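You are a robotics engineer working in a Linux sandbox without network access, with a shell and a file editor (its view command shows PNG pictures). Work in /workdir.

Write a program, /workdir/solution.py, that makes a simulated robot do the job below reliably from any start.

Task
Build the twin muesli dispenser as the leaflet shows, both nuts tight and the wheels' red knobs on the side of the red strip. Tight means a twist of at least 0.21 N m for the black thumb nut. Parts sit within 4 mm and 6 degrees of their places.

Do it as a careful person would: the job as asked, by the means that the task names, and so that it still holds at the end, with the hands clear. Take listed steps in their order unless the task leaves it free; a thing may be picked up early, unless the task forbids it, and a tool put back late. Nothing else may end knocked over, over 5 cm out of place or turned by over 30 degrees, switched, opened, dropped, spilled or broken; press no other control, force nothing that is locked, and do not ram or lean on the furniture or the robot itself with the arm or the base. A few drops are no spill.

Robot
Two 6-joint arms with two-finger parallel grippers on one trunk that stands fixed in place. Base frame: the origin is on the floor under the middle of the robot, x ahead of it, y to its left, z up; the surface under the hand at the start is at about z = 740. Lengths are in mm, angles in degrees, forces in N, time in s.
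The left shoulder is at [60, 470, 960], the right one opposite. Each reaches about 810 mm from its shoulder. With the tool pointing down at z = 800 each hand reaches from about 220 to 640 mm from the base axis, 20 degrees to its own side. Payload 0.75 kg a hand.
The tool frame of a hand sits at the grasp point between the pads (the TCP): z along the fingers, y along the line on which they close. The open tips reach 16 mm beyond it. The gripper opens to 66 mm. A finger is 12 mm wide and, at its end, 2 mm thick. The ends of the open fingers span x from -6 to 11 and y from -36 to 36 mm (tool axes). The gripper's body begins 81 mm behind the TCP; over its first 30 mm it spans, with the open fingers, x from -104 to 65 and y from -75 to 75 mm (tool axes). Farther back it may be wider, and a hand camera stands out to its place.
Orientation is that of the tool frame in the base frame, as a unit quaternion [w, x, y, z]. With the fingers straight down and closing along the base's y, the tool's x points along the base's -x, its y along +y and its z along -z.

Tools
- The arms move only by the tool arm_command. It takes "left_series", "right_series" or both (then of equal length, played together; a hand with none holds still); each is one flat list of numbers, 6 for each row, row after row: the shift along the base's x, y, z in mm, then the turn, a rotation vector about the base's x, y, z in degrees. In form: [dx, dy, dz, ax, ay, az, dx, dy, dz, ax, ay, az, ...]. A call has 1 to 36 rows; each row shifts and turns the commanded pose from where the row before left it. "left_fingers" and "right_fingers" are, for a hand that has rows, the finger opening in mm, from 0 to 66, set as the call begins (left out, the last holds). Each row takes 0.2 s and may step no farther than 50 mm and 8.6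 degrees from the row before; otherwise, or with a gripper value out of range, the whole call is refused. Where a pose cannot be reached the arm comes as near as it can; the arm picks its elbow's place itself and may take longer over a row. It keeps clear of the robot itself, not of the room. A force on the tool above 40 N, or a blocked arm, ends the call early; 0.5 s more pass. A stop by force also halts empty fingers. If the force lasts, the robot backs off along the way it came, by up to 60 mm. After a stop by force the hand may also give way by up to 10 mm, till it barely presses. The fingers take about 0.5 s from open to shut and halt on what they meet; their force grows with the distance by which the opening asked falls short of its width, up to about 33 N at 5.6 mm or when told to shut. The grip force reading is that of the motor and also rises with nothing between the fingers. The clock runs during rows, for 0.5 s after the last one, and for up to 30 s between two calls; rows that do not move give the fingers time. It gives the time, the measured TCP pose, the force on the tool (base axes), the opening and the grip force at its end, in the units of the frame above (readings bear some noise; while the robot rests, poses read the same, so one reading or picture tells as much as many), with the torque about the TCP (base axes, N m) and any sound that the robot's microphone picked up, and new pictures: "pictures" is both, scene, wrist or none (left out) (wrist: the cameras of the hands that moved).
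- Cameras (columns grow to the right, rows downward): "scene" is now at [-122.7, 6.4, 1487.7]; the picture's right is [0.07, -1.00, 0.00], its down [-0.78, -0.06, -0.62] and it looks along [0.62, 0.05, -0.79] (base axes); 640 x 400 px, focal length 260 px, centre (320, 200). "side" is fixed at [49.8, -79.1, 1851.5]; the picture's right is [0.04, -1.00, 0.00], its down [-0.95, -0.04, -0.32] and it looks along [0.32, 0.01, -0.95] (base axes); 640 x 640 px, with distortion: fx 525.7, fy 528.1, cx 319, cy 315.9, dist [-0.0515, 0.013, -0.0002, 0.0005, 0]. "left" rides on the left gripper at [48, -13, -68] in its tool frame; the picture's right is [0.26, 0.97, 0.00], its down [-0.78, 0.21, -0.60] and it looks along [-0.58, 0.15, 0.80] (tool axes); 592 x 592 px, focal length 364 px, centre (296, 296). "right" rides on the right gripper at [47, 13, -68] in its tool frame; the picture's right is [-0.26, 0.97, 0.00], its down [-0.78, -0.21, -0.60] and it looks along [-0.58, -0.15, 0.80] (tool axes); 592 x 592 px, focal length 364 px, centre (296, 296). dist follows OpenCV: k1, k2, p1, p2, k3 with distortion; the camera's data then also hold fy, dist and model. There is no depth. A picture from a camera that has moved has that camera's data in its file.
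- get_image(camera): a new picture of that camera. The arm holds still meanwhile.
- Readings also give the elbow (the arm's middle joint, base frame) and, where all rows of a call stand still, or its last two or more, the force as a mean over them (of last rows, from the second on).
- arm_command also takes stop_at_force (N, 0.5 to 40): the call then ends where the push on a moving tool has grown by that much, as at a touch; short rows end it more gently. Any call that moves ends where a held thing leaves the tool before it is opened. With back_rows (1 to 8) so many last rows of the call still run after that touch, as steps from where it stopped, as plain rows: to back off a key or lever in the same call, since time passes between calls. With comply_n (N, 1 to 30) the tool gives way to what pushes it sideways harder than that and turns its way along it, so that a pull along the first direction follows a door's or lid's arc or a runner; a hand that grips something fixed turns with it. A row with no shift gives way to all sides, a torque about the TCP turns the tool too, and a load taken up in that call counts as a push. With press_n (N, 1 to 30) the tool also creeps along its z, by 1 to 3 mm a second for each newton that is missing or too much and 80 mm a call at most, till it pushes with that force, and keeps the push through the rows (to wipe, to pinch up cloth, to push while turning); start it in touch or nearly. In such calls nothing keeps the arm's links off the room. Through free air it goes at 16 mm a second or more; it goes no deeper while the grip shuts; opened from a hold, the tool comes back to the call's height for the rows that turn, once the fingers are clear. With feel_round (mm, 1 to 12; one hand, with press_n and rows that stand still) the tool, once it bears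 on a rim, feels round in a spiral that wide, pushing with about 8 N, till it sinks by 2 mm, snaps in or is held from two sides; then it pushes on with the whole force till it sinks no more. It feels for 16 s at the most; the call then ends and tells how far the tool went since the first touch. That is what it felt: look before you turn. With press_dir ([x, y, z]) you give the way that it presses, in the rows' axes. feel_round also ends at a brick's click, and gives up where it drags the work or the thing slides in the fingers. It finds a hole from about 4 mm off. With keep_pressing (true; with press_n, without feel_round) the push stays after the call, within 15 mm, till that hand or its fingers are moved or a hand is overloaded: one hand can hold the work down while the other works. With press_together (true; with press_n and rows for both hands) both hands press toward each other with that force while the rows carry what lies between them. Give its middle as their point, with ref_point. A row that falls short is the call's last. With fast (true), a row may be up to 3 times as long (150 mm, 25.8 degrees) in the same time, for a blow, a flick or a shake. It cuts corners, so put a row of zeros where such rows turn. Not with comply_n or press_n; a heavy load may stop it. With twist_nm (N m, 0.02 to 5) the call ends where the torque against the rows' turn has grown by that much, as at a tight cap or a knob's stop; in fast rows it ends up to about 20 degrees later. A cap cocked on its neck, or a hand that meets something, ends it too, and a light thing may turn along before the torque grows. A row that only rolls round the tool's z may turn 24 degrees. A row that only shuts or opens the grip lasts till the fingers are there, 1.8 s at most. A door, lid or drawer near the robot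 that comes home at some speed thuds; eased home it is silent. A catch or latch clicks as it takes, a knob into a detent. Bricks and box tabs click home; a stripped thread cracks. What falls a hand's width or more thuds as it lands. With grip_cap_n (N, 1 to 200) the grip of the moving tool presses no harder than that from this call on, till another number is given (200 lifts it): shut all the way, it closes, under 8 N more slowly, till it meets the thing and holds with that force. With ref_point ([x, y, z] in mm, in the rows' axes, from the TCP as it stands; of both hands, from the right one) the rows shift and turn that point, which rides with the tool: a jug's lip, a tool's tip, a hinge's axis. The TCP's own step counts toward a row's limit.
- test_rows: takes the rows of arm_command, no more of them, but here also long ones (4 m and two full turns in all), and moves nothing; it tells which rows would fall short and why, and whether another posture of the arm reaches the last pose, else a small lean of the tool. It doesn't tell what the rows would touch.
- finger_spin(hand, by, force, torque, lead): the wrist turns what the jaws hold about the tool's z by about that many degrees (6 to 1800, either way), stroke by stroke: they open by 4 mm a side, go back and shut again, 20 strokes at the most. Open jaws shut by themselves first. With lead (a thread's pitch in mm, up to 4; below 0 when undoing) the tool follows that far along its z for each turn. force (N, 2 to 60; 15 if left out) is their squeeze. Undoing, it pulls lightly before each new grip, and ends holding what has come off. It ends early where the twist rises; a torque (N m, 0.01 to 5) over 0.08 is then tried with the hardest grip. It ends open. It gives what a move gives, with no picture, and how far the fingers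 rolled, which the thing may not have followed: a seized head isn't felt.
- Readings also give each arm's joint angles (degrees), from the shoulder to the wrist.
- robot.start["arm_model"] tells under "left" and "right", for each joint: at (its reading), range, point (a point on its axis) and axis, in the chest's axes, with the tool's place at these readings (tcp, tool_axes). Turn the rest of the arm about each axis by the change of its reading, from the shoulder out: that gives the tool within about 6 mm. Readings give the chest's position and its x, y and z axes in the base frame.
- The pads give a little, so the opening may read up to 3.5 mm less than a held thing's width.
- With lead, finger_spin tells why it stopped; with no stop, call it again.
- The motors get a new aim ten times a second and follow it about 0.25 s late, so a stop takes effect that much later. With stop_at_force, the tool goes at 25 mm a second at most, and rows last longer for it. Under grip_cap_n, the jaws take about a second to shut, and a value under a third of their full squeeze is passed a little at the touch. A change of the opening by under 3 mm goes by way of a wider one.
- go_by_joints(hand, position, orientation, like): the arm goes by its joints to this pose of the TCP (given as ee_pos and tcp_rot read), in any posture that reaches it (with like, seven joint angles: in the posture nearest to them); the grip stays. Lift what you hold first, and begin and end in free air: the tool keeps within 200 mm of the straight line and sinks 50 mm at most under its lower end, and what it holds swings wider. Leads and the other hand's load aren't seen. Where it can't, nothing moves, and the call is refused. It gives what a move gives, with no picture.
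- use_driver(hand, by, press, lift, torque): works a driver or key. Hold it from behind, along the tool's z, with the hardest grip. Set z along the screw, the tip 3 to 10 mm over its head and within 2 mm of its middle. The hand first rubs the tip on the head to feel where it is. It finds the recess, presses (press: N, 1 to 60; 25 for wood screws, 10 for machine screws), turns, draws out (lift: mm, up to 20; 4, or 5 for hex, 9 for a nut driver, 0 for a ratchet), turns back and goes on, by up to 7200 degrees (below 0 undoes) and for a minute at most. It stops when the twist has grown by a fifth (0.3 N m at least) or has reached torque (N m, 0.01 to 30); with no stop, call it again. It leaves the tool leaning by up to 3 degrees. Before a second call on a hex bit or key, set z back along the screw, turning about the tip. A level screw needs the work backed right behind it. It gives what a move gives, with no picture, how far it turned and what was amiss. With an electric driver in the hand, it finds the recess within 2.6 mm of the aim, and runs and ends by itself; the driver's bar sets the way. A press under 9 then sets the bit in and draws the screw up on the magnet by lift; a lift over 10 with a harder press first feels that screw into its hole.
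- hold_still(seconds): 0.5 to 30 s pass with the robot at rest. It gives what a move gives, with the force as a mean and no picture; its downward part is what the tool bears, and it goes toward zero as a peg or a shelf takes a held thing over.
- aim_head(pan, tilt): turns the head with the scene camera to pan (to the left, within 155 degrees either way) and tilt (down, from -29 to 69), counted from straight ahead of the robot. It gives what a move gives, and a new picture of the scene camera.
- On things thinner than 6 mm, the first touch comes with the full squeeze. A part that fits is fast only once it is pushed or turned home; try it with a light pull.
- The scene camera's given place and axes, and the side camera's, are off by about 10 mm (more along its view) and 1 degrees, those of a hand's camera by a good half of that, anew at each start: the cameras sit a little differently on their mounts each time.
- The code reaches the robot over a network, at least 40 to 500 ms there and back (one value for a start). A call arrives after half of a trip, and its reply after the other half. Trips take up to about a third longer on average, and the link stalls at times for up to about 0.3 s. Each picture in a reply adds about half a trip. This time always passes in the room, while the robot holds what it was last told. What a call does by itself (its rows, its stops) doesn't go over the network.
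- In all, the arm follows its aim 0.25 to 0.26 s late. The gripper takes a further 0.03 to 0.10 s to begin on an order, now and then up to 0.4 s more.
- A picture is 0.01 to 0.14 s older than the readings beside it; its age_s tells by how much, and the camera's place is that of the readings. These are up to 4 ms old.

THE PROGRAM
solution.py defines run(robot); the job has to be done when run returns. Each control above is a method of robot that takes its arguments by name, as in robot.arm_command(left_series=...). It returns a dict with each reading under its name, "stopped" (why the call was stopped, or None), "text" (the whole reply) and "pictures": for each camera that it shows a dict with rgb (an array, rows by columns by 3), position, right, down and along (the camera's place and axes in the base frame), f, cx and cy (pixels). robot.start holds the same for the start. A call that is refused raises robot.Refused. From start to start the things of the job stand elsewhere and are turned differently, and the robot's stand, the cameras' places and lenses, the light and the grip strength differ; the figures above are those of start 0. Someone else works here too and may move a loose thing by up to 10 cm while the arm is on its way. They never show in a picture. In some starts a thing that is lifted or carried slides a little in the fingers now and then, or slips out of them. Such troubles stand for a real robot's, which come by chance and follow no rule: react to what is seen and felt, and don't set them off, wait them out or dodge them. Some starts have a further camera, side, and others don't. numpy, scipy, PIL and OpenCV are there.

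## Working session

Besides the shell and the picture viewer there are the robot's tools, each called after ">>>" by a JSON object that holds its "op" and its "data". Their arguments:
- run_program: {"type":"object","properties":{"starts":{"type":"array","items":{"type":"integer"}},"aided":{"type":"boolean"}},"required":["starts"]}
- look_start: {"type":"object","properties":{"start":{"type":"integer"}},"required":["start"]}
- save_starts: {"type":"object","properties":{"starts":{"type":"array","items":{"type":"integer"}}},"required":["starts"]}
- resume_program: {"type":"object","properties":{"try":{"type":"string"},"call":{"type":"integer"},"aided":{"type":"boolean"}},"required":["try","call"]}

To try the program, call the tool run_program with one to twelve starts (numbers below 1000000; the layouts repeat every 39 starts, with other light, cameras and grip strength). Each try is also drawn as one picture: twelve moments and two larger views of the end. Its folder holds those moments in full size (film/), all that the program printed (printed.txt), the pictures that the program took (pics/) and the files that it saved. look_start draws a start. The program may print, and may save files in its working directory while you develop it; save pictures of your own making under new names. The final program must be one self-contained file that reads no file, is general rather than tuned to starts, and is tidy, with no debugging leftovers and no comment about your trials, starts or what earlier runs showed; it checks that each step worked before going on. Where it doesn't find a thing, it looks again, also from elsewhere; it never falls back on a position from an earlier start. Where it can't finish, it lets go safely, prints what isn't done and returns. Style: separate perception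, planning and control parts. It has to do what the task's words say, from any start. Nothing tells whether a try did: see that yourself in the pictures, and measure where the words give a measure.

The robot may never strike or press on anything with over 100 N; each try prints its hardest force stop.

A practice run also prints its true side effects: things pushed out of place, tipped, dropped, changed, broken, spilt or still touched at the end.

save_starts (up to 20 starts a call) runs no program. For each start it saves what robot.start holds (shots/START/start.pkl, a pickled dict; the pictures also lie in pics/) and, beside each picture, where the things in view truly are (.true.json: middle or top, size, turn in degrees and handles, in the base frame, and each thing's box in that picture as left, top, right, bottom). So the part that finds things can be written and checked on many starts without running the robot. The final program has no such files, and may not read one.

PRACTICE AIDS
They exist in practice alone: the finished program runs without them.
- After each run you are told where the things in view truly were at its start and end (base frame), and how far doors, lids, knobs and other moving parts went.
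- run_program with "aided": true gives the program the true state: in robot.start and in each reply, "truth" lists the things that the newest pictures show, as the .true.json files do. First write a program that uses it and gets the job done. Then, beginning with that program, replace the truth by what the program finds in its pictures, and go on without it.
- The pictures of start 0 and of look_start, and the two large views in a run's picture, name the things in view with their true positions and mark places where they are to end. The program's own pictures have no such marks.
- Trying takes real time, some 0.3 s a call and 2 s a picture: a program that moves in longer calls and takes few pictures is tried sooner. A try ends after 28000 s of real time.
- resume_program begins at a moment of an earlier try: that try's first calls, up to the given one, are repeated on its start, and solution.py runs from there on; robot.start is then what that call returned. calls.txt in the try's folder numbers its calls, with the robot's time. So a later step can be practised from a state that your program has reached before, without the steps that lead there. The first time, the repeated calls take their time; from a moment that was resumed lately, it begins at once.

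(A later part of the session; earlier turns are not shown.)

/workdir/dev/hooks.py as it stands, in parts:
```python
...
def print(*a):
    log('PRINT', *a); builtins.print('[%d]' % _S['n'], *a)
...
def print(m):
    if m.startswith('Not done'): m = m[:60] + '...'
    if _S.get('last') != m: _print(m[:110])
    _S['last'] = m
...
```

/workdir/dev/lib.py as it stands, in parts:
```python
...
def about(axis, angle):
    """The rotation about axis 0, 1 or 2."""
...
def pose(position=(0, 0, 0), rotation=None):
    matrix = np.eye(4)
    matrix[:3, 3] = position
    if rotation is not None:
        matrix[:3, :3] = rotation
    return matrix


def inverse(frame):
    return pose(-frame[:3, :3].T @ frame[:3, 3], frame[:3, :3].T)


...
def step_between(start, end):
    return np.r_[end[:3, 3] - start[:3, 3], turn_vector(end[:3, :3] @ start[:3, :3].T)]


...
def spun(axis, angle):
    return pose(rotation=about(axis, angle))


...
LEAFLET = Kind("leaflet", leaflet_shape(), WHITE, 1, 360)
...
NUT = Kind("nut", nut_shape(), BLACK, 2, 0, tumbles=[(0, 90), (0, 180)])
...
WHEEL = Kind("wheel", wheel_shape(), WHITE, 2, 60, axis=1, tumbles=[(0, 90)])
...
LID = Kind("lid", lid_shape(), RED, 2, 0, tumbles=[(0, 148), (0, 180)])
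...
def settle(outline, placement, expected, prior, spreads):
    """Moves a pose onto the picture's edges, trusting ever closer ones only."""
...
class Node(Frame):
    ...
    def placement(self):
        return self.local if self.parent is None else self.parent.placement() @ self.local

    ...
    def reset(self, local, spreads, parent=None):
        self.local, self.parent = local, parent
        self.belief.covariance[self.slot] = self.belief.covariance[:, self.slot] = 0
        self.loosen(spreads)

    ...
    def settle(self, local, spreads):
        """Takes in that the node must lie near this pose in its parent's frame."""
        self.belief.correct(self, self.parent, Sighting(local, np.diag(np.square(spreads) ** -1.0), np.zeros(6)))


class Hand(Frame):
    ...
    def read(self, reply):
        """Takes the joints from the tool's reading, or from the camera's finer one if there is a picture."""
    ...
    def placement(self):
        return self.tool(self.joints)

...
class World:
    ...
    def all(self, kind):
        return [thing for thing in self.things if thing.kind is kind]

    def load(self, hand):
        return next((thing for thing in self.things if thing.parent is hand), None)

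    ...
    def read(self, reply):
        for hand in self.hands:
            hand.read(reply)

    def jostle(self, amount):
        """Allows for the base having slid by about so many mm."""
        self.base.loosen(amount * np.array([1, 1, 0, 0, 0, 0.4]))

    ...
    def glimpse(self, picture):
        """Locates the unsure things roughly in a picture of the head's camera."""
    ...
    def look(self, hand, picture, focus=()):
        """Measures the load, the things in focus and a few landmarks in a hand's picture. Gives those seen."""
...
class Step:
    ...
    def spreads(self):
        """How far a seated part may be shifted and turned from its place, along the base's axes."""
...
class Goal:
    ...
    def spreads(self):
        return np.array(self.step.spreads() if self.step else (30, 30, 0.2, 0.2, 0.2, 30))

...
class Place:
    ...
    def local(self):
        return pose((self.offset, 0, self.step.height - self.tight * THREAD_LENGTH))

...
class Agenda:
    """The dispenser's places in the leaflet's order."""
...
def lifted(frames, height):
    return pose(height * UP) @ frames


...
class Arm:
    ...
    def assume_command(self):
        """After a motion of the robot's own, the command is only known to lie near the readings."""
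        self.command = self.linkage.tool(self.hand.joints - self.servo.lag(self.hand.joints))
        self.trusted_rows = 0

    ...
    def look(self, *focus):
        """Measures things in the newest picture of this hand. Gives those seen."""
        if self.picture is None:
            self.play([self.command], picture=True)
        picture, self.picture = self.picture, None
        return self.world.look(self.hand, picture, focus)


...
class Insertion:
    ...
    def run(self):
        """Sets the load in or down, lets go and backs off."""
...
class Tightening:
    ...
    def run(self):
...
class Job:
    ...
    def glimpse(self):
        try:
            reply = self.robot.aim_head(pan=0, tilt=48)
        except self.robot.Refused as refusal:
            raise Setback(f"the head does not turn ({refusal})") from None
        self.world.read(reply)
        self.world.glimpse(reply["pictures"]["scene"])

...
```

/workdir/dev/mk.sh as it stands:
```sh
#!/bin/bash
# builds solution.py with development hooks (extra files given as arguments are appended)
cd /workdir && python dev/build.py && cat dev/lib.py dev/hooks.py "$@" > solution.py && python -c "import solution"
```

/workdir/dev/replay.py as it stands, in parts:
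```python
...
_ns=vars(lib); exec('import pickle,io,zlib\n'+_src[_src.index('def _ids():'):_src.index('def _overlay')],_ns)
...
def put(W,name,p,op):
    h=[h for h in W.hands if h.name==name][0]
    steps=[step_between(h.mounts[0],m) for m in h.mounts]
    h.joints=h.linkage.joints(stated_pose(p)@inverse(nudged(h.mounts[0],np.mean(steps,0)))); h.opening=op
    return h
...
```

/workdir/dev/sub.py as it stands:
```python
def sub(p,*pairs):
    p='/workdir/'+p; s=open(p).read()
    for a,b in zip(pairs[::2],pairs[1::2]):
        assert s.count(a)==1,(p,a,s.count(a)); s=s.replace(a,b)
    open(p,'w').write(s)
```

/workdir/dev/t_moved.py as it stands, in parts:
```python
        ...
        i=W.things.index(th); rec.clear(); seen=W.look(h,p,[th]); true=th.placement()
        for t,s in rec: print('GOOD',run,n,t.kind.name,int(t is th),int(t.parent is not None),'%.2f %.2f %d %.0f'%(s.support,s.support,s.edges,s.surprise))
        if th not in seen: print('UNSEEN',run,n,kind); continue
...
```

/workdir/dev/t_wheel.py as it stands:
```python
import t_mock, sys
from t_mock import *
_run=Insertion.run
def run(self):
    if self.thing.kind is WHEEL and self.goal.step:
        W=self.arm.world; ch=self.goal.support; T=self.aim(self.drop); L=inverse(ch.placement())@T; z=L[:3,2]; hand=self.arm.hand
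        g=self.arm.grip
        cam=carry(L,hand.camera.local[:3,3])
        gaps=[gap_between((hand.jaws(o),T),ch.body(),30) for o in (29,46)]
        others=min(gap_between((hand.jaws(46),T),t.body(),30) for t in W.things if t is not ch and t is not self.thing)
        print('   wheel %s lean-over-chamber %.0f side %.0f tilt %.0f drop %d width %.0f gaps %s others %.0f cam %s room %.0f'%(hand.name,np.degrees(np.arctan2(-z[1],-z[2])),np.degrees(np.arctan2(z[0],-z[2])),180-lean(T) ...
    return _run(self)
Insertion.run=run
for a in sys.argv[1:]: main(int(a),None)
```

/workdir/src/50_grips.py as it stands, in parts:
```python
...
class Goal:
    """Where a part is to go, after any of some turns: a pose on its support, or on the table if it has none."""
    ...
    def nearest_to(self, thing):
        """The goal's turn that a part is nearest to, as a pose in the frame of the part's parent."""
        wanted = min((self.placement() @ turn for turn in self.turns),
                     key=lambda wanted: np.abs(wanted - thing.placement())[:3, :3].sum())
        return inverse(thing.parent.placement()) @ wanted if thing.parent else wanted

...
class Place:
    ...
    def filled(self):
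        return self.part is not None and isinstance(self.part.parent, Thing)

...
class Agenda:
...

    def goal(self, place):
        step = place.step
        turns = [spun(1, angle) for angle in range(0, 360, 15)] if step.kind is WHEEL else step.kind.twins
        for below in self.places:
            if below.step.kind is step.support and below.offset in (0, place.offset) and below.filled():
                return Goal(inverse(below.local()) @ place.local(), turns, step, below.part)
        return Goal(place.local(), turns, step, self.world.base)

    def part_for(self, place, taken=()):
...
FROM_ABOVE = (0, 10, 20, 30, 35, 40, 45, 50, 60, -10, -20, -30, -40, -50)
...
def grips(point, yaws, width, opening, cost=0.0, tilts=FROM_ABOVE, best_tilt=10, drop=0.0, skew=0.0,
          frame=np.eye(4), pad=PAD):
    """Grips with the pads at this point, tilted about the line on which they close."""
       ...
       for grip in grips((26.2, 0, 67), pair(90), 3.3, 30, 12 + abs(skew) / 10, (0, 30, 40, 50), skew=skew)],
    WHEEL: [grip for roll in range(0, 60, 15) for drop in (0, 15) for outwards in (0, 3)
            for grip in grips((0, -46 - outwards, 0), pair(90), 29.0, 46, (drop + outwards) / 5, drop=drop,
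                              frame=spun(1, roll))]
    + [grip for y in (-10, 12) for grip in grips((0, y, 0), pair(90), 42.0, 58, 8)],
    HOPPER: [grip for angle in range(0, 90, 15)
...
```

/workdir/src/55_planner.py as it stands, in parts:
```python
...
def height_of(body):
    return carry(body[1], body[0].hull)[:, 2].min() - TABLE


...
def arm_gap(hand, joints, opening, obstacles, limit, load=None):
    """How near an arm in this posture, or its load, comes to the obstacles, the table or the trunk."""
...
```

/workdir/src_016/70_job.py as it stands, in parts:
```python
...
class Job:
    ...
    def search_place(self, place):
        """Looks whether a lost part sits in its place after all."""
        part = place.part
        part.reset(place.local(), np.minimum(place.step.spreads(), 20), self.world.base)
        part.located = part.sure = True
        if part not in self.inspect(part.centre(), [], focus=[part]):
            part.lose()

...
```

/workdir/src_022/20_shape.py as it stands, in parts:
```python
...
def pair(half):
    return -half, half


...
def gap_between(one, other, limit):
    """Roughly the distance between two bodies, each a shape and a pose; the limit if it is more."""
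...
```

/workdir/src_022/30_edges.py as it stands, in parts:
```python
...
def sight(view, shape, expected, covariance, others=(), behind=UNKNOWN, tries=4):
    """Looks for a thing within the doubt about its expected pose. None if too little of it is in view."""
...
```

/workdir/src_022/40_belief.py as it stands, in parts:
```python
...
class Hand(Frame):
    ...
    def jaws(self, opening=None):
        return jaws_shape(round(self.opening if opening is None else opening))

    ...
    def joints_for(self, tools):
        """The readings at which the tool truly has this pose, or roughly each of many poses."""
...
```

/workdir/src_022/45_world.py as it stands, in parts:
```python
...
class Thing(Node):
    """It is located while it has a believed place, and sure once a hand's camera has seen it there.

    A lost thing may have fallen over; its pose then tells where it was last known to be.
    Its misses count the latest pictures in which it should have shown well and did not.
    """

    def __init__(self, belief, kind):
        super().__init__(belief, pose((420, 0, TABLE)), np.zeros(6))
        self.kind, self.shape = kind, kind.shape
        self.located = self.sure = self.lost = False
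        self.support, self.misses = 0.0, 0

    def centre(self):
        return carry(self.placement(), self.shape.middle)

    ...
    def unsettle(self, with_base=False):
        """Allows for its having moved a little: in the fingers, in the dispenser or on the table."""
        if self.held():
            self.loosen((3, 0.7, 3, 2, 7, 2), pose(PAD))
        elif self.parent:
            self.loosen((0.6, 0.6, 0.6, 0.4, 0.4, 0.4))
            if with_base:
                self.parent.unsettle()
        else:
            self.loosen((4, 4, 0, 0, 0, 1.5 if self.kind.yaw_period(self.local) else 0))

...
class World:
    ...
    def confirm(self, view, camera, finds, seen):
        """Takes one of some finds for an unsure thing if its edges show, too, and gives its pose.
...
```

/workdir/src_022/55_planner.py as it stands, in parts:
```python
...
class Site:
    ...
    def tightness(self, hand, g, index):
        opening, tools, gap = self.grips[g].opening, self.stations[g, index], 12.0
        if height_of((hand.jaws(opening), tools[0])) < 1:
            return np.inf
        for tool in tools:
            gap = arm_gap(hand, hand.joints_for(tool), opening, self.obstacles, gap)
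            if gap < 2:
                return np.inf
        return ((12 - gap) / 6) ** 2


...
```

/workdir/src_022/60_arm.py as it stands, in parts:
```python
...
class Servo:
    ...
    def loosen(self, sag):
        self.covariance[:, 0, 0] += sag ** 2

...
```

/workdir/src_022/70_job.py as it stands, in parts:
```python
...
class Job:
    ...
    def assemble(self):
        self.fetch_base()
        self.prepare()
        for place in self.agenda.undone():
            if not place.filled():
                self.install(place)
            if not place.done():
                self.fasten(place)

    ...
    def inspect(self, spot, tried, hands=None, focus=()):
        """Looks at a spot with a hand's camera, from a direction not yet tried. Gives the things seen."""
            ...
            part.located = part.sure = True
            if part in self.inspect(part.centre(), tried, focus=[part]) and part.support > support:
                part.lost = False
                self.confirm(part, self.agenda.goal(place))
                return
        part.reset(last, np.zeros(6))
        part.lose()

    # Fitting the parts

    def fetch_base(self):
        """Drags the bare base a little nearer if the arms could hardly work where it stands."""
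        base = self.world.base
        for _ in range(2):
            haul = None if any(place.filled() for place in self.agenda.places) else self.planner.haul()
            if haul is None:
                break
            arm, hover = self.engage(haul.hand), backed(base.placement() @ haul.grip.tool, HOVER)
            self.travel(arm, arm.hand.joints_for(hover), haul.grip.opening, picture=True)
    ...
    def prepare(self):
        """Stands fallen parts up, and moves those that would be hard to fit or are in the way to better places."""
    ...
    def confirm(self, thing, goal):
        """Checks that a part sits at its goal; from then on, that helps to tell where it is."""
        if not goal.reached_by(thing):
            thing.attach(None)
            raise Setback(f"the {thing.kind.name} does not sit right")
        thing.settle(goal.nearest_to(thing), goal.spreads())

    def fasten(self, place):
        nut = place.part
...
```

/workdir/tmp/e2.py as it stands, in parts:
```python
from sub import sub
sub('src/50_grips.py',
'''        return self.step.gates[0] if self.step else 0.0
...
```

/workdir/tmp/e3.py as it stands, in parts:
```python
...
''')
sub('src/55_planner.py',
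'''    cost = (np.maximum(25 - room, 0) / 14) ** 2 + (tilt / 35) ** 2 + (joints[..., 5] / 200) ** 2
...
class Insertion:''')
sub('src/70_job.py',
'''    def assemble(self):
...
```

```bash
cd /workdir; cp src_022/*.py src/; cd dev; cat > /tmp/e1.py <<'EOF'
from sub import sub
sub('src/55_planner.py','''        opening, tools, gap = self.grips[g].opening, self.stations[g, index], 12.0
        if height_of((hand.jaws(opening), tools[0])) < 1:
            return np.inf
        for tool in tools:
            gap = arm_gap(hand, hand.joints_for(tool), opening, self.obstacles, gap)
            if gap < 2:
                return np.inf
        return ((12 - gap) / 6) ** 2
''','''        grip, tools, gap, shut_gap = self.grips[g], self.stations[g, index], 12.0, 6.0
        if height_of((hand.jaws(grip.opening), tools[0])) < 1:
            return np.inf
        for tool in tools:
            gap = arm_gap(hand, hand.joints_for(tool), grip.opening, self.obstacles, gap)
            if gap < 2:
                return np.inf
        for obstacle in self.obstacles if grip.overhung else ():
            shut_gap = gap_between((hand.jaws(grip.width), tools[0]), obstacle, shut_gap)
        return ((12 - gap) / 6) ** 2 + (6 - shut_gap) ** 2 / 2
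'''.replace(" if grip.overhung else ()",""))
sub('src/50_grips.py','''    WHEEL: [grip for roll in range(0, 60, 15) for drop in (0, 15)
            for grip in grips((0, -46, 0), pair(90), 29.0, 46, drop / 5, drop=drop, frame=spun(1, roll))]
''','''    WHEEL: [grip for roll in range(0, 60, 15) for drop in (0, 15)
            for y, cost, tilts in ((-46, 0, FROM_ABOVE), (-50, 1.5, (-10, 0, 5, 10, 15, 20)))
            for grip in grips((0, y, 0), pair(90), 29.0, 46, cost + drop / 5, tilts, drop=drop, frame=spun(1, roll))]
''')
EOF
PYTHONPATH=.:$PYTHONPATH python /tmp/e1.py; cd ..; grep -n -A22 "^def gap_between" src/20_shape.py; grep -n -A6 "def jaws" src/40_belief.py; sed -i 's/g.drop,g.width,/g.drop,carry(g.tool,PAD)[1],/; s/width %.0f gaps/y %.0f gaps/' dev/t_wheel.py;  python dev/build.py; cd dev;  export OMP_NUM_THREADS=1; (PYTHONPATH=.:$PYTHONPATH timeout 300 python t_wheel.py 32 11 13 14 0 1 > ../tmp/w1.txt 2>&1 &) ; PYTHONPATH=.:$PYTHONPATH timeout 300 python t_wheel.py 10 18 24 3 16 22 > ../tmp/w2.txt 2>&1; sleep 15; grep -hv "dispenser is built" ../tmp/w1.txt ../tmp/w2.txt | cut -c1-140
```

```text
143:def gap_between(one, other, limit):
144-    """Roughly the distance between two bodies, each a shape and a pose; the limit if it is more."""
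145-    apart = np.linalg.norm(carry(one[1], one[0].middle) - carry(other[1], other[0].middle))
146-    if apart < one[0].radius + other[0].radius + limit:
147-        for (shape, placement), (solid, frame) in (one, other), (other, one):
148-            points = carry(inverse(frame) @ placement, shape.skin)
149-            points = points[np.all((points > solid.low - limit) & (points < solid.high + limit), 1)]
150-            if len(points):
151-                limit = min(limit, solid.clearance(points).min())
152-    return limit
153-
154-
136:    def jaws(self, opening=None):
137-        return jaws_shape(round(self.opening if opening is None else opening))
138-
139-    def bodies(self, joints, opening=None):
140-        """The shapes and poses of the jaws, the gripper, the forearm and the upper arm."""
141-        tool, points = self.tool(joints), self.linkage.links(joints + self.bias(joints))[1]
142-        return [(self.jaws(opening), tool), (self.gripper, tool),
   wheel right lean-over-chamber -10 side 15 tilt 18 drop 0 y -46 gaps [ 8.3 10.8] others 17 cam [-12. -13. 133.] room 24
   wheel left lean-over-chamber -0 side -30 tilt 30 drop 0 y -46 gaps [5.1 6.3] others 12 cam [ 29.  -1. 122.] room 19
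32 calls 510 sim 1049 cpu 21 Rwhe s0/288 s0/288 
   wheel right lean-over-chamber -0 side 45 tilt 45 drop 0 y -46 gaps [5.1 6.7] others 11 cam [-47.  -3. 105.] room 17
   wheel left lean-over-chamber 14 side -45 tilt 46 drop 15 y -50 gaps [5.3 7.2] others 20 cam [ 40.   6. 113.] room 14
11 calls 530 sim 1098 cpu 14 s8/168 s0/288 
   wheel right lean-over-chamber -0 side 30 tilt 30 drop 0 y -46 gaps [5.1 6.3] others 12 cam [-30.  -2. 115.] room 27
   wheel left lean-over-chamber -0 side -45 tilt 45 drop 0 y -46 gaps [5.1 6.7] others 11 cam [ 46.  -2. 104.] room 21
13 calls 531 sim 1095 cpu 21 Rnut Rwhe s0/288 s0/288 
   wheel right lean-over-chamber 0 side 45 tilt 45 drop 0 y -46 gaps [5.1 6.7] others 11 cam [-48.  -3. 105.] room 16
   wheel left lean-over-chamber 7 side -45 tilt 45 drop 0 y -50 gaps [6.  7.1] others 11 cam [ 44.  -0. 102.] room 11
14 calls 551 sim 1130 cpu 43 Rnut Rwhe s0/288 s8/160 
   wheel left lean-over-chamber -10 side -0 tilt 10 drop 0 y -46 gaps [10.8 10.8] others 22 cam [-13. -17. 125.] room 28
   wheel right lean-over-chamber -20 side 0 tilt 20 drop 0 y -46 gaps [11.7 11.7] others 21 cam [ -13. -115.  100.] room 42
 0 calls 492 sim 1015 cpu 11 s0/288 s0/288 
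   wheel left lean-over-chamber -21 side 15 tilt 25 drop 0 y -46 gaps [11.2 11.2] others 17 cam [  -3. -114.  100.] room 31
   wheel right lean-over-chamber -10 side -0 tilt 10 drop 0 y -46 gaps [10.8 10.8] others 22 cam [ 13. -17. 126.] room 38
 1 calls 498 sim 1057 cpu 13 s0/288 s0/288 
   wheel right lean-over-chamber 27 side 45 tilt 48 drop 15 y -50 gaps [0.9 3.8] others 18 cam [-35.  20. 107.] room 12
   wheel left lean-over-chamber -14 side -45 tilt 46 drop 0 y -46 gaps [11.  11.5] others 11 cam [ 53. -21. 115.] room 20
10 calls 580 sim 1161 cpu 42 Rwhe s8/120 s8/168 
   wheel left lean-over-chamber -10 side -0 tilt 10 drop 0 y -46 gaps [5.2 5.2] others 22 cam [  13. -102.  109.] room 42
   wheel right lean-over-chamber -14 side -45 tilt 46 drop 0 y -46 gaps [5.2 7.2] others 11 cam [  42. -103.   98.] room 19
18 calls 729 sim 1384 cpu 21 Rpil Rcup Rnut Rcha Rhop s0/288 s24/64 
   wheel right lean-over-chamber -12 side 30 tilt 31 drop 0 y -46 gaps [11.  11.5] others 12 cam [-32. -18. 121.] room 25
   wheel left lean-over-chamber 14 side -45 tilt 46 drop 15 y -50 gaps [5.3 7.2] others 20 cam [ 40.   6. 113.] room 15
24 calls 493 sim 1022 cpu 13 s0/288 s0/288 
   wheel left lean-over-chamber -21 side 15 tilt 25 drop 0 y -46 gaps [11.2 11.2] others 17 cam [  -3. -114.  100.] room 32
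   wheel right lean-over-chamber 10 side 0 tilt 10 drop 15 y -50 gaps [6.6 7.4] others 24 cam [ 12.   7. 126.] room 29
 3 calls 492 sim 1020 cpu 11 s0/288 s0/288 
   wheel left lean-over-chamber -20 side -0 tilt 20 drop 0 y -46 gaps [11.7 11.7] others 21 cam [  13. -114.   98.] room 27
   wheel right lean-over-chamber -0 side 0 tilt 0 drop 0 y -50 gaps [8.8 8.8] others 22 cam [ 12.  -6. 120.] room 31
16 calls 493 sim 1030 cpu 11 s0/288 s0/288 
   wheel left lean-over-chamber -0 side -0 tilt 0 drop 0 y -46 gaps [5.1 5.1] others 22 cam [-13.  -2. 118.] room 24
   wheel right lean-over-chamber -20 side 0 tilt 20 drop 0 y -46 gaps [11.7 11.7] others 21 cam [ -12. -115.  100.] room 43
22 calls 494 sim 1031 cpu 12 s0/288 s0/288 
```

```bash
cd /workdir/dev; cat > /tmp/e1.py <<'EOF'
from sub import sub
sub('src/50_grips.py','''    WHEEL: [grip for roll in range(0, 60, 15) for drop in (0, 15)
            for y, cost, tilts in ((-46, 0, FROM_ABOVE), (-50, 1.5, (-10, 0, 5, 10, 15, 20)))
            for grip in grips((0, y, 0), pair(90), 29.0, 46, cost + drop / 5, tilts, drop=drop, frame=spun(1, roll))]
''','''    WHEEL: [grip for roll in range(0, 60, 15)
            for y, drop, cost, tilts in ((-46, 0, 0, FROM_ABOVE), (-50, 0, 1.5, (-10, 0, 5, 10)),
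                                         (-50, 15, 4.5, (-20, -10, 10, 15, 20)), (-50, 22, 8, (20, 25, 30)))
            for grip in grips((0, y, 0), pair(90), 29.0, 46, cost, tilts, drop=drop, frame=spun(1, roll))]
''')
EOF
PYTHONPATH=.:$PYTHONPATH python /tmp/e1.py; cd ..;  python dev/build.py; cd dev;  export OMP_NUM_THREADS=1; (PYTHONPATH=.:$PYTHONPATH timeout 300 python t_wheel.py 32 11 13 14 > ../tmp/w1.txt 2>&1 &) ; PYTHONPATH=.:$PYTHONPATH timeout 300 python t_wheel.py 10 18 24 3 16 > ../tmp/w2.txt 2>&1; sleep 10; grep -hv "dispenser is built" ../tmp/w1.txt ../tmp/w2.txt | cut -c1-140; cat ../src/40_belief.py | sed -n 1,135p
```

```text
   wheel right lean-over-chamber -10 side 15 tilt 18 drop 0 y -46 gaps [ 8.3 10.8] others 17 cam [-12. -13. 133.] room 24
   wheel left lean-over-chamber -0 side -30 tilt 30 drop 0 y -46 gaps [5.1 6.3] others 12 cam [ 29.  -1. 122.] room 19
32 calls 510 sim 1049 cpu 19 Rwhe s0/288 s0/288 
   wheel right lean-over-chamber -0 side 45 tilt 45 drop 0 y -46 gaps [5.1 6.7] others 11 cam [-47.  -3. 105.] room 17
   wheel left lean-over-chamber 14 side -45 tilt 46 drop 15 y -50 gaps [5.3 7.2] others 20 cam [ 40.   6. 113.] room 14
11 calls 530 sim 1098 cpu 14 s8/168 s0/288 
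   wheel right lean-over-chamber -0 side 30 tilt 30 drop 0 y -46 gaps [5.1 6.3] others 12 cam [-30.  -2. 115.] room 27
   wheel left lean-over-chamber -0 side -45 tilt 45 drop 0 y -46 gaps [5.1 6.7] others 11 cam [ 46.  -2. 104.] room 21
13 calls 531 sim 1095 cpu 20 Rnut Rwhe s0/288 s0/288 
   wheel right lean-over-chamber 0 side 45 tilt 45 drop 0 y -46 gaps [5.1 6.7] others 11 cam [-48.  -3. 105.] room 16
   wheel left lean-over-chamber 7 side -45 tilt 45 drop 0 y -50 gaps [6.  7.1] others 11 cam [ 44.  -0. 102.] room 11
14 calls 551 sim 1130 cpu 33 Rnut Rwhe s0/288 s8/160 
   wheel right lean-over-chamber 25 side -0 tilt 25 drop 22 y -50 gaps [4.1 4.8] others 24 cam [ 12.  25. 117.] room 21
   wheel left lean-over-chamber -14 side -45 tilt 46 drop 0 y -46 gaps [11.  11.5] others 11 cam [ 53. -21. 115.] room 20
10 calls 580 sim 1160 cpu 30 Rwhe s8/120 s8/168 
   wheel left lean-over-chamber -10 side -0 tilt 10 drop 0 y -46 gaps [5.2 5.2] others 22 cam [  13. -102.  109.] room 42
   wheel right lean-over-chamber -14 side -45 tilt 46 drop 0 y -46 gaps [5.2 7.2] others 11 cam [  42. -103.   98.] room 19
18 calls 729 sim 1384 cpu 22 Rpil Rcup Rnut Rcha Rhop s0/288 s24/64 
   wheel right lean-over-chamber -12 side 30 tilt 31 drop 0 y -46 gaps [11.  11.5] others 12 cam [-32. -18. 121.] room 25
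   wheel left lean-over-chamber 14 side -45 tilt 46 drop 15 y -50 gaps [5.3 7.2] others 20 cam [ 40.   6. 113.] room 15
24 calls 493 sim 1022 cpu 12 s0/288 s0/288 
   wheel left lean-over-chamber -21 side 15 tilt 25 drop 0 y -46 gaps [11.2 11.2] others 17 cam [  -3. -114.  100.] room 32
   wheel right lean-over-chamber 10 side 0 tilt 10 drop 15 y -50 gaps [6.6 7.4] others 24 cam [ 12.   7. 126.] room 29
 3 calls 492 sim 1020 cpu 10 s0/288 s0/288 
   wheel left lean-over-chamber -20 side -0 tilt 20 drop 0 y -46 gaps [11.7 11.7] others 21 cam [  13. -114.   98.] room 27
   wheel right lean-over-chamber -0 side 0 tilt 0 drop 0 y -50 gaps [8.8 8.8] others 22 cam [ 12.  -6. 120.] room 31
16 calls 493 sim 1030 cpu 11 s0/288 s0/288 
# ---------------------------------------------------------------------------
# Perception: one Kalman filter over the things' poses and the arms' errors
# ---------------------------------------------------------------------------

class Belief:
    """The joint uncertainty of all members. Each has a slot in it and can be nudged."""

    def __init__(self):
        self.covariance = np.zeros((0, 0))
        self.members = []

    def enrol(self, member, spreads):
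        first = len(self.covariance)
        self.covariance = block_diag(self.covariance, np.diag(np.square(spreads)))
        self.members.append(member)
        return slice(first, len(self.covariance))

    def blank(self):
        return np.zeros((6, len(self.covariance)))

    def correct(self, node, camera, sighting):
        """Takes in what a camera's picture tells of a node."""
        applied = np.zeros(len(self.covariance))
        for _ in range(3):
            expected, slopes = node.seen_from(camera)
            shared = self.covariance @ slopes.T
            gain = shared @ np.linalg.inv(np.eye(6) + sighting.information @ slopes @ shared)
            surprise = step_between(expected, sighting.placement) + slopes @ applied
            change = gain @ (sighting.information @ surprise + sighting.pull)
            for member in self.members:
                member.nudge((change - applied)[member.slot])
            applied = change
        self.covariance -= gain @ sighting.information @ shared.T
        self.covariance = (self.covariance + self.covariance.T) / 2


class Frame:
    """A member of the belief that has a placement, and slopes that tell how it moves with each number."""

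    def seen_from(self, other):
        """The pose in another frame, and its slopes."""
        if other is None:
            return self.placement(), self.slopes()
        here, there = self.placement(), other.placement()
        slopes = self.slopes() - lever(here[:3, 3] - there[:3, 3]) @ other.slopes()
        return inverse(there) @ here, both(there[:3, :3].T) @ slopes

    def doubt(self, other):
        """The covariance of the pose in another frame."""
        slopes = self.seen_from(other)[1]
        return slopes @ self.belief.covariance @ slopes.T


class Node(Frame):
    """A frame with an uncertain pose in its parent's frame, or in the robot's if it has no parent."""

    def __init__(self, belief, local, spreads, parent=None):
        self.belief, self.local, self.parent = belief, local, parent
        self.slot = belief.enrol(self, spreads)

    def nudge(self, step):
        self.local = nudged(self.local, step)

    def placement(self):
        return self.local if self.parent is None else self.parent.placement() @ self.local

    def slopes(self):
        if self.parent is None:
            slopes, above = self.belief.blank(), np.eye(4)
        else:
            above = self.parent.placement()
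            slopes = lever(above[:3, :3] @ self.local[:3, 3]) @ self.parent.slopes()
        slopes[:, self.slot] = both(above[:3, :3])
        return slopes

    def attach(self, parent):
        """From now on rides with this parent, from where it is."""
        change = np.eye(len(self.belief.covariance))
        self.local, change[self.slot] = self.seen_from(parent)
        self.parent = parent
        self.belief.covariance = change @ self.belief.covariance @ change.T

    def relabel(self, twin):
        """Takes another frame of the same body for its own."""
        change = np.eye(len(self.belief.covariance))
        change[self.slot, self.slot] = lever(self.local[:3, :3] @ twin[:3, 3])
        self.local = self.local @ twin
        self.belief.covariance = change @ self.belief.covariance @ change.T

    def reset(self, local, spreads, parent=None):
        self.local, self.parent = local, parent
        self.belief.covariance[self.slot] = self.belief.covariance[:, self.slot] = 0
        self.loosen(spreads)

    def loosen(self, spreads, frame=None):
        """Adds doubt along and about the axes of a frame that is given in the parent's."""
        mixing = np.eye(6) if frame is None else lever(self.local[:3, 3] - frame[:3, 3]) @ both(frame[:3, :3])
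        self.belief.covariance[self.slot, self.slot] += mixing @ np.diag(np.square(spreads)) @ mixing.T

    def settle(self, local, spreads):
        """Takes in that the node must lie near this pose in its parent's frame."""
        self.belief.correct(self, self.parent, Sighting(local, np.diag(np.square(spreads) ** -1.0), np.zeros(6)))


class Hand(Frame):
    """Where a tool truly is: its joints' readings, with their offsets, the arm's sag and stand, and a rest."""

    OFFSETS, SAG, STAND, REST = slice(0, 6), slice(6, 12), slice(12, 15), slice(15, 21)
    SPREADS = np.array([1.0, 1.2, 1.5, 3.0, 3.0, 3.0, 0, 0.05, 0.08, 0.3, 0.5, 0, 2.0, 2.0, 2.0] +
                       [0.5] * 3 + [0.13] * 3)
    UPPER_ARM, FOREARM = link_shape(42, 306), link_shape(36, 300)

    def __init__(self, belief, name, start):
        side = 1 if name == "right" else -1
        self.belief, self.name, self.linkage = belief, name, Linkage(side)
        self.errors = np.zeros(len(self.SPREADS))
        self.slot = belief.enrol(self, self.SPREADS)
        self.gripper = gripper_shape(side)
        self.mounts = []
        self.read(start)
        self.last_joints = self.joints
        self.camera = Node(belief, self.mounts[0], np.zeros(6), self)
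        self.camera.loosen((3.5, 3.5, 8.0, 0.4, 0.4, 0.4), self.camera.local)

    def read(self, reply):
        """Takes the joints from the tool's reading, or from the camera's finer one if there is a picture."""
        rotation = Rotation.from_quat(np.roll(reply[f"{self.name}_tcp_rot"], -1)).as_matrix()
        tool = pose(reply[f"{self.name}_ee_pos"], rotation)
        picture = (reply.get("pictures") or {}).get(self.name)
        if picture is not None:
            self.mounts.append(inverse(tool) @ stated_pose(picture))
            steps = [step_between(self.mounts[0], mount) for mount in self.mounts]
            tool = stated_pose(picture) @ inverse(nudged(self.mounts[0], np.mean(steps, 0)))
        self.joints, self.opening = self.linkage.joints(tool), reply[f"{self.name}_opening"]
```

```bash
cd /workdir/dev; cat > t_askew.py <<'EOF'
from replay import *
import copy
start=pickle.load(open('/workdir/shots/32/start.pkl','rb'))
W=World(start);A=Agenda(W);W.mat=np.array([(x,y,740.) for x in (245,935) for y in (-590,600)])
W.base.reset(pose((428,-42,740),about(2,85)),(4,4,.2,.1,.1,2));W.base.located=W.base.sure=True
for t in W.things:
    if t is not W.base: t.local=pose((2000,2000,740));t.located=t.sure=True
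used=[]
for p in A.places[:10]:
    t=[t for t in W.all(p.step.kind) if t not in used][0];used.append(t);p.part=t;p.tight=p.step.kind is NUT
    t.reset(p.local(),np.minimum(p.step.spreads(),20),W.base)
def pic(n):
    f=glob.glob(f'/workdir/runs/022_start32/pics/{n}_*.png')[0];p=json.load(open(f[:-3]+'json'));p['rgb']=cv2.imread(f)[...,::-1].copy();return f.split('_')[-1][:-4],p
place=A.places[8];ch=place.part;print(place)
for n in sys.argv[1:]:
    name,p=pic(n);h=put(W,name,p,66);W.jostle(1)
    ch.sure=False;ch.reset(place.local(),place.step.spreads(),W.base);W.unsure=lambda:[]
    seen=W.look(h,p,[W.base]);ch.sure=True
    view=W.view(p,h.camera);print(n,name,[(t.kind.name,round(t.support,2)) for t in seen])
    for lift,d in (0,0),(0,5),(6,5),(12,5):
        ch.reset(lifted(place.local(),lift),np.add(place.step.spreads(),d),W.base)
        s=W.sight(view,h.camera,ch)
        if s: print('   ',lift,d,'%.2f %d %.0f'%(s.support,s.edges,s.surprise),step_between(place.local(),inverse(W.base.placement())@h.camera.placement()@s.placement))
EOF
export OMP_NUM_THREADS=1; ls ../runs/022_start32/pics | grep png | awk -F_ '$1>=383' | tr '\n' ' '; PYTHONPATH=.:$PYTHONPATH python t_askew.py 384 386 416 418 475 519; grep -n -A48 "^def sight" ../src/30_edges.py
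```

```text
383_scene.png 384_left.png 386_right.png 388_left.png 389_left.png 390_left.png 391_left.png 392_left.png 393_left.png 394_left.png 395_left.png 396_left.png 397_left.png 398_left.png 400_left.png 401_left.png 402_left.png 403_left.png 404_left.png 405_left.png 406_left.png 409_left.png 410_left.png 411_left.png 413_left.png 415_scene.png 416_left.png 418_right.png 420_left.png 422_scene.png 423_left.png 425_right.png 427_left.png 428_left.png 429_left.png 430_left.png 431_left.png 432_left.png 433_left.png 437_scene.png 438_left.png 441_right.png 443_left.png 444_left.png 445_left.png 446_left.png 447_left.png 448_left.png 449_left.png 450_left.png 451_left.png 452_left.png 453_left.png 454_left.png 455_left.png 456_left.png 457_left.png 459_left.png 460_left.png 461_left.png 462_left.png 463_left.png 466_left.png 467_left.png 468_left.png 469_left.png 470_left.png 472_left.png 474_scene.png 475_left.png 477_right.png 479_left.png 480_left.png 481_left.png 482_left.png 483_left.png 484_left.png 485_left.png 486_left.png 487_left.png 488_left.png 489_left.png 490_left.png 491_left.png 492_left.png 493_left.png 494_left.png 496_left.png 497_left.png 498_left.png 499_left.png 500_left.png 503_left.png 504_left.png 505_left.png 507_left.png 509_scene.png 510_left.png 512_right.png 514_left.png 516_scene.png 517_left.png 519_right.png 521_left.png 522_left.png 523_left.png 524_left.png 525_left.png 526_left.png 527_left.png 528_left.png 529_left.png 530_left.png 531_left.png 532_left.png 533_left.png 534_left.png 535_left.png 536_left.png 537_left.png 538_left.png 539_left.png 541_left.png 542_left.png 543_left.png 547_left.png 548_left.png 549_left.png 551_left.png the chamber at +50 mm along the base
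384 left [('base', np.float64(0.71)), ('chamber', np.float64(0.86)), ('yoke', np.float64(0.86))]
    0 0 0.29 337 16 [-4.76 -1.84  0.54  0.12 -0.49  0.2 ]
    0 5 0.86 336 10 [  2.14   0.62   8.11   1.17 -15.25  -0.15]
    6 5 0.86 337 8 [  2.15   0.64   8.14   1.17 -15.25  -0.14]
    12 5 0.86 336 9 [  2.16   0.65   8.16   1.17 -15.26  -0.14]
386 right [('base', np.float64(0.7)), ('chamber', np.float64(0.91)), ('yoke', np.float64(0.75))]
    0 0 0.45 289 4 [-0.29 -2.28  0.22  0.16 -0.28 -1.11]
    0 5 0.62 301 6 [  4.81  -0.52   3.35   2.11 -11.38   1.55]
    6 5 0.89 304 8 [  2.98   0.42   7.96   0.7  -15.25   0.15]
    12 5 0.89 305 9 [  3.01   0.42   7.98   0.7  -15.28   0.15]
416 left [('base', np.float64(0.78)), ('chamber', np.float64(0.88)), ('yoke', np.float64(0.85))]
    0 0 0.25 338 4 [ 2.48  0.78  0.13  0.07 -0.06  0.29]
    0 5 0.87 332 19 [ 11.21  -1.31   9.61   1.09 -18.79  -0.75]
    6 5 0.87 332 16 [ 11.22  -1.29   9.64   1.09 -18.79  -0.75]
    12 5 0.86 332 16 [ 11.24  -1.28   9.66   1.08 -18.79  -0.76]
418 right [('base', np.float64(0.78)), ('chamber', np.float64(0.91)), ('yoke', np.float64(0.76))]
    0 0 0.34 291 7 [ 0.75 -2.22  0.69  0.27 -0.37 -1.52]
    0 5 0.89 312 19 [ 11.21   0.19  10.18   0.84 -18.43  -0.44]
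    6 5 0.89 314 16 [ 11.25   0.18  10.2    0.83 -18.47  -0.44]
    12 5 0.89 313 15 [ 11.24   0.2   10.23   0.84 -18.48  -0.43]
475 left [('base', np.float64(0.79)), ('chamber', np.float64(0.88)), ('yoke', np.float64(0.82))]
    0 0 0.24 341 2 [ 1.71 -0.69  0.09  0.08 -0.26  0.11]
    0 5 0.86 334 17 [ 10.09  -0.17   9.23   0.77 -18.23  -0.69]
    6 5 0.86 334 14 [ 10.1   -0.16   9.26   0.77 -18.23  -0.69]
    12 5 0.86 334 14 [ 10.11  -0.15   9.28   0.77 -18.23  -0.69]
519 right [('base', np.float64(0.78)), ('chamber', np.float64(0.91)), ('yoke', np.float64(0.75))]
    0 0 0.35 291 4 [ 0.89 -2.01  0.34  0.23 -0.18 -1.27]
    0 5 0.90 312 17 [  9.99   0.49   9.57   0.8  -17.81  -0.38]
    6 5 0.90 312 14 [  9.98   0.51   9.6    0.8  -17.82  -0.38]
    12 5 0.89 315 14 [  9.94   0.5    9.57   0.82 -17.78  -0.36]
237:def sight(view, shape, expected, covariance, others=(), behind=UNKNOWN, tries=4):
238-    """Looks for a thing within the doubt about its expected pose. None if too little of it is in view."""
239-    outline = Outline(view, shape, expected, others, behind, gap=5.0)
240-    if len(outline) < 10:
241-        return None
242-    covariance = covariance + 1e-6 * np.eye(6)
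243-    prior = np.linalg.inv(covariance)
244-    starts, slack = likely_poses(outline, expected, covariance, tries)
245-
246-    def surprise(placement):
247-        step = step_between(expected, placement)
248-        return step @ prior @ step
249-
250-    def merit(start):
251-        local = outline if slack < 3 else Outline(view, shape, start, others, behind, gap=5.0)
252-        if len(local) < 10:
253-            return -1.0, start
254-        placement = settle(local, start, expected, prior, [s for s in (8, 5, 3, 2, 1.3) if s <= slack + 1.5])
255-        return local.support(placement) - 0.006 * surprise(placement), placement
256-
257-    placement = max(map(merit, starts), key=lambda found: found[0])[1]
258-    outline = Outline(view, shape, placement, others, behind)
259-    if len(outline) < 12:
260-        return None
261-    placement = settle(outline, placement, expected, prior, (1.5, 1.0))
262-    gaps, weights, jacobian = outline.misfit(placement, 1.0)
263-    weighted = jacobian.T * weights / 1.2 ** 2
264-    towards = carry(placement, outline.points).mean(0)
265-    floor = block_diag(np.outer(towards, towards) * 0.004 ** 2 + 0.15 ** 2 * np.eye(3), 0.15 ** 2 * np.eye(3))
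266-    floor = lever(placement[:3, 3] - towards) @ floor @ lever(placement[:3, 3] - towards).T
267-    damping = np.linalg.inv(np.eye(6) + weighted @ jacobian @ floor)
268-    return Sighting(placement, damping @ weighted @ jacobian, damping @ weighted @ gaps,
269-                    outline.support(placement), len(outline), surprise(placement))
270-
271-
```

```bash
cd /workdir/dev; cat > /tmp/e2.py <<'EOF'
from sub import sub
sub('src/45_world.py','''    Its misses count the latest pictures in which it should have shown well and did not.
''','''    A shaken one may have been pulled out of its seat in the dispenser.
    Its misses count the latest pictures in which it should have shown well and did not.
''','''        self.located = self.sure = self.lost = False
''','''        self.located = self.sure = self.lost = self.shaken = False
''','''        elif self.parent:
            self.loosen((0.6, 0.6''','''        elif self.shaken:
            self.loosen((5, 5, 7, 7, 7, 4))
        elif self.parent:
            self.loosen((0.6, 0.6''')
sub('src/50_grips.py','''    def goal(self, place):
        step = place.step
        turns = [spun(1, angle) for angle in range(0, 360, 15)] if step.kind is WHEEL else step.kind.twins
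        for below in self.places:
            if below.step.kind is step.support and below.offset in (0, place.offset) and below.filled():
                return Goal(inverse(below.local()) @ place.local(), turns, step, below.part)
        return Goal(place.local(), turns, step, self.world.base)
''','''    def beneath(self, place):
        """The filled place whose part carries this one, if there is one."""
        return next((below for below in self.places if below.step.kind is place.step.support
                     and below.offset in (0, place.offset) and below.filled()), None)

    def goal(self, place):
        step, below = place.step, self.beneath(place)
        turns = [spun(1, angle) for angle in range(0, 360, 15)] if step.kind is WHEEL else step.kind.twins
        if below:
            return Goal(inverse(below.local()) @ place.local(), turns, step, below.part)
        return Goal(place.local(), turns, step, self.world.base)
''')
sub('src/70_job.py','''        self.fetch_base()
        self.prepare()
''','''        self.fetch_base()
        self.recheck()
        self.prepare()
''','''    # Fitting the parts

''','''    def recheck(self):
        """Looks whether a wheel or a lid that did not go in has pulled the part beneath it out of its seat."""
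        undone, tried = self.agenda.undone(), []
        if undone and undone[0].step.kind in (WHEEL, LID):
            place = self.agenda.beneath(undone[0])
            part, place.part.shaken = place.part, True
            for _ in range(3):
                if part in self.inspect(part.centre(), tried, focus=[part]) and part.support > 0.7:
                    break
            self.confirm(part, self.agenda.goal(place))

    # Fitting the parts

''','''        thing.settle(goal.nearest_to(thing), goal.spreads())
''','''        thing.settle(goal.nearest_to(thing), goal.spreads())
        thing.shaken = False
''')
sub('src/70_job.py','''            part, place.part.shaken = place.part, True
''','''            part = place.part
            part.shaken = True
''')
EOF
PYTHONPATH=.:$PYTHONPATH python /tmp/e2.py; cd ..; python dev/build.py; cat dev/resume.sh; cat src/60_arm.py | sed -n 55,194p; sed -n 378,390p runs/022_start32/calls.txt | cut -c1-200
```

```text
#!/bin/bash
# resume.sh RUN CALL [extra.py]: builds solution.py that goes on from the saved state
cd /workdir; python - "$1" "$2" > tmp/resume.py <<'PY'
import sys,base64
d=open('/workdir/runs/%s/state%03d.bin'%(sys.argv[1],int(sys.argv[2])),'rb').read()
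print('\n_STATE = %r\ndef _job(robot):\n    _S["n"] = %s; _S["r"] = robot.start\n    return _load(base64.b64decode(_STATE), robot)\ndef _run(robot):\n    _job(robot).run()\n'%(base64.b64encode(d).decode(),sys.argv[2]))
PY
shift; shift; dev/mk.sh tmp/resume.py "$@"
            self.covariance[k] -= np.outer(gain, shared)


class Arm:
    """Moves one hand. Its aims are true poses, as the world's belief has them. The crew holds all the arms."""

    def __init__(self, robot, world, hand, crew):
        self.robot, self.world, self.hand, self.crew, self.linkage = robot, world, hand, crew, hand.linkage
        self.servo = Servo(hand.linkage)
        self.reply = robot.start
        self.picture = self.grip = None
        self.assume_command()

    def call(self, control, **arguments):
        """Uses one of the robot's controls and takes in its readings."""
        try:
            self.reply = getattr(self.robot, control)(**arguments)
        except self.robot.Refused as refusal:
            raise Setback(f"the robot refused a call ({refusal})") from None
        self.world.read(self.reply)
        self.picture = (self.reply.get("pictures") or {}).get(self.hand.name)

    def assume_command(self):
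        """After a motion of the robot's own, the command is only known to lie near the readings."""
        self.command = self.linkage.tool(self.hand.joints - self.servo.lag(self.hand.joints))
        self.trusted_rows = 0

    def synchronise(self):
        """In free air, sets the command anew by an absolute move to where the hand is, if it may have drifted."""
        if self.trusted_rows <= 0:
            self.servo = Servo(self.linkage)
            self.assume_command()
            quaternion = np.roll(Rotation.from_matrix(self.command[:3, :3]).as_quat(), 1)
            like = np.insert(self.hand.joints * self.linkage.senses, 2, 0.0)
            self.call("go_by_joints", hand=self.hand.name, position=self.command[:3, 3].tolist(),
                      orientation=quaternion.tolist(), like=like.tolist())
            self.trusted_rows = 1200

    def play(self, poses, opening=None, picture=False, **options):
        """Commands one pose for each row. Gives the reason for an early stop, which moves both arms' commands."""
        name, poses = self.hand.name, subdivided([self.command] + poses, 48.0, 8.4)
        if opening is not None:
            options[f"{name}_fingers"] = opening
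        for first in range(0, len(poses), 36):
            path = [self.command] + poses[first:first + 36]
            rows = np.concatenate([step_between(a, b) for a, b in zip(path, path[1:])]).round(5)
            pictures = "wrist" if picture and first + 36 >= len(poses) else "none"
            self.call("arm_command", **{f"{name}_series": rows.tolist()}, pictures=pictures, **options)
            self.command, self.trusted_rows = path[-1], self.trusted_rows - len(path)
            if self.reply["stopped"]:
                for arm in self.crew.values():
                    arm.assume_command()
                return self.reply["stopped"]
        return None

    def paced(self, waypoints, pace):
        """Postures along the waypoints, so many mm a row at most, easing in and out."""
        path = [self.hand.joints]
        for joints in waypoints:
            path += list(np.linspace(path[-1], joints, math.ceil(np.abs(joints - path[-1]).max() / 3) + 2)[1:])
        tools = [self.linkage.tool(joints) for joints in path]
        steps = np.array([step_between(a, b) for a, b in zip(tools, tools[1:])])
        turning = np.maximum(np.linalg.norm(steps[:, 3:], axis=1), np.abs(np.diff(path, axis=0)).max(1))
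        rows = np.maximum(np.linalg.norm(steps[:, :3], axis=1) / pace, turning / min(7.0, pace / 3))
        marks = np.r_[0, np.cumsum(rows + 1e-9)]
        for count in itertools.count(1):
            speeds = np.minimum(np.arange(1, count + 1), np.arange(count, 0, -1)) * max(0.34, 5 / pace)
            covered = np.cumsum(np.minimum(speeds, 1))
            if covered[-1] >= marks[-1]:
                reached = covered / covered[-1] * marks[-1]
                return list(np.transpose([np.interp(reached, marks, column) for column in np.transpose(path)]))

    def follow(self, waypoints, pace, opening=None, picture=False, free=True):
        """Moves through postures. In free air it learns from where it ends, and leaves the joints at ease."""
        aim = waypoints[-1]
        commands, ways = self.servo.commands(self.hand.joints, self.paced(waypoints, pace))
        commands += commands[-1:] * 2 + [aim - self.servo.lag(aim)]
        stopped = self.play([self.linkage.tool(joints) for joints in commands], opening, picture)
        if stopped:
            raise Setback(f"the {self.hand.name} arm was stopped ({stopped})")
        if self.grip and not self.holds():
            raise Setback(f"the {self.hand.name} hand has lost its load")
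        if free:
            if np.linalg.norm(step_between(self.hand.tool(aim), self.hand.placement())[:3]) > 18:
                self.assume_command()
                raise Setback(f"the {self.hand.name} arm fell short of its aim")
            self.servo.learn(self.hand.joints - aim, ways)

    def postures(self, tools):
        """Postures along straight lines through some tool poses."""
        postures = [self.hand.joints_for(tool) for tool in subdivided([self.hand.placement()] + tools, 6.0, 6.0)]
        if min(map(self.linkage.room, postures)) < min(-7, self.linkage.room(self.hand.joints) - 1):
            raise Setback(f"the {self.hand.name} arm cannot reach its aim")
        return postures

    def line(self, tool, pace, picture=True, free=True):
        self.follow(self.postures([tool]), pace, None, picture, free)

    def arc(self, axis, angle):
        """Tool poses along a turn about a frame's z axis."""
        tool = inverse(axis) @ self.hand.placement()
        return [axis @ spun(2, part) @ tool for part in np.linspace(0, angle, math.ceil(abs(angle) / 8) + 1)[1:]]

    def screw(self, axis, tool, angle, **options):
        """Turns clockwise down a thread, from a tool pose in its frame. Tells whether the twist stopped it."""
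        postures = [self.hand.joints_for(axis @ pose(-THREAD_PITCH * part / 360 * UP, about(2, -part)) @ tool)
                    for part in np.linspace(0, angle, math.ceil(angle / 7) + 1)[1:]]
        commands = self.servo.commands(self.hand.joints, postures)[0]
        stopped = self.play([self.linkage.tool(joints) for joints in commands], **options)
        self.trusted_rows = 0
        return bool(stopped)

    def twist(self):
        """The torque against a clockwise turn, as the wrist's last motor feels it."""
        return -np.array(self.reply[f"{self.hand.name}_ft_torque"]) @ self.linkage.tool(self.hand.joints)[:3, 2]

    def set_fingers(self, opening, picture=False):
        self.play([self.command] * 4, opening, picture)

    def shut(self, grip):
        self.grip = grip
        self.set_fingers(0, picture=True)
        if not self.holds():
            raise Setback(f"the {self.hand.name} hand did not close on its part")

    def holds(self):
        return max(self.grip.width - 5.5, 0.8) < self.hand.opening < self.grip.width + 3

    def let_go(self):
        opening, self.grip = self.grip.opening, None
        self.set_fingers(opening)

    def look(self, *focus):
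        """Measures things in the newest picture of this hand. Gives those seen."""
        if self.picture is None:
            self.play([self.command], picture=True)
        picture, self.picture = self.picture, None
        return self.world.look(self.hand, picture, focus)


378 1365.5 s arm_command
379 1367.8 s arm_command
380 1370.1 s arm_command
381 1373.4 s arm_command
382 1375.9 s arm_command
383 1377.2 s go_by_joints
384 1381.7 s arm_command
385 1383.2 s aim_head
386 1388.5 s arm_command
387 1396.8 s arm_command
388 1398.1 s go_by_joints
389 1402.3 s arm_command
390 1408.6 s arm_command
```

```bash
cd /workdir/dev; cat > mk32.py <<'EOF'
from replay import *
from replay import _ns
class R: start=pickle.load(open('/workdir/shots/32/start.pkl','rb'))
job=Job(R);W,A=job.world,job.agenda
W.glimpse(R.start['pictures']['scene'])
for t in W.things:
    if t.kind is not LEAFLET: t.located=t.sure=False
W.base.reset(pose((428,-42,740),about(2,85)),(4,4,.2,.1,.1,2));W.base.located=W.base.sure=True
used=[]
for p in A.places[:9]+[A.places[9]]:
    t=[t for t in W.all(p.step.kind) if t not in used][0];used.append(t);p.part=t;p.tight=p.step.kind is NUT;t.located=t.sure=True
    t.reset(p.local(),np.minimum(p.step.spreads(),20),W.base)
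print([str(p) for p in A.undone()])
os.chdir('/workdir/runs/022_start32');_ns['_S']={'n':384};_ns['_dump'](job)
EOF
OMP_NUM_THREADS=1 PYTHONPATH=.:$PYTHONPATH python mk32.py; cd ..; cat > tmp/x32.py <<'EOF'

def _run(robot):
    job = _job(robot); job.world.read(robot.start)
    for a in job.arms.values(): a.assume_command()
    job.run()
EOF
dev/resume.sh 022_start32 384 tmp/x32.py
```

```text
['the wheel at +50 mm along the base', 'the hopper at -50 mm along the base', 'the hopper at +50 mm along the base', 'the lid at -50 mm along the base', 'the lid at +50 mm along the base']
```

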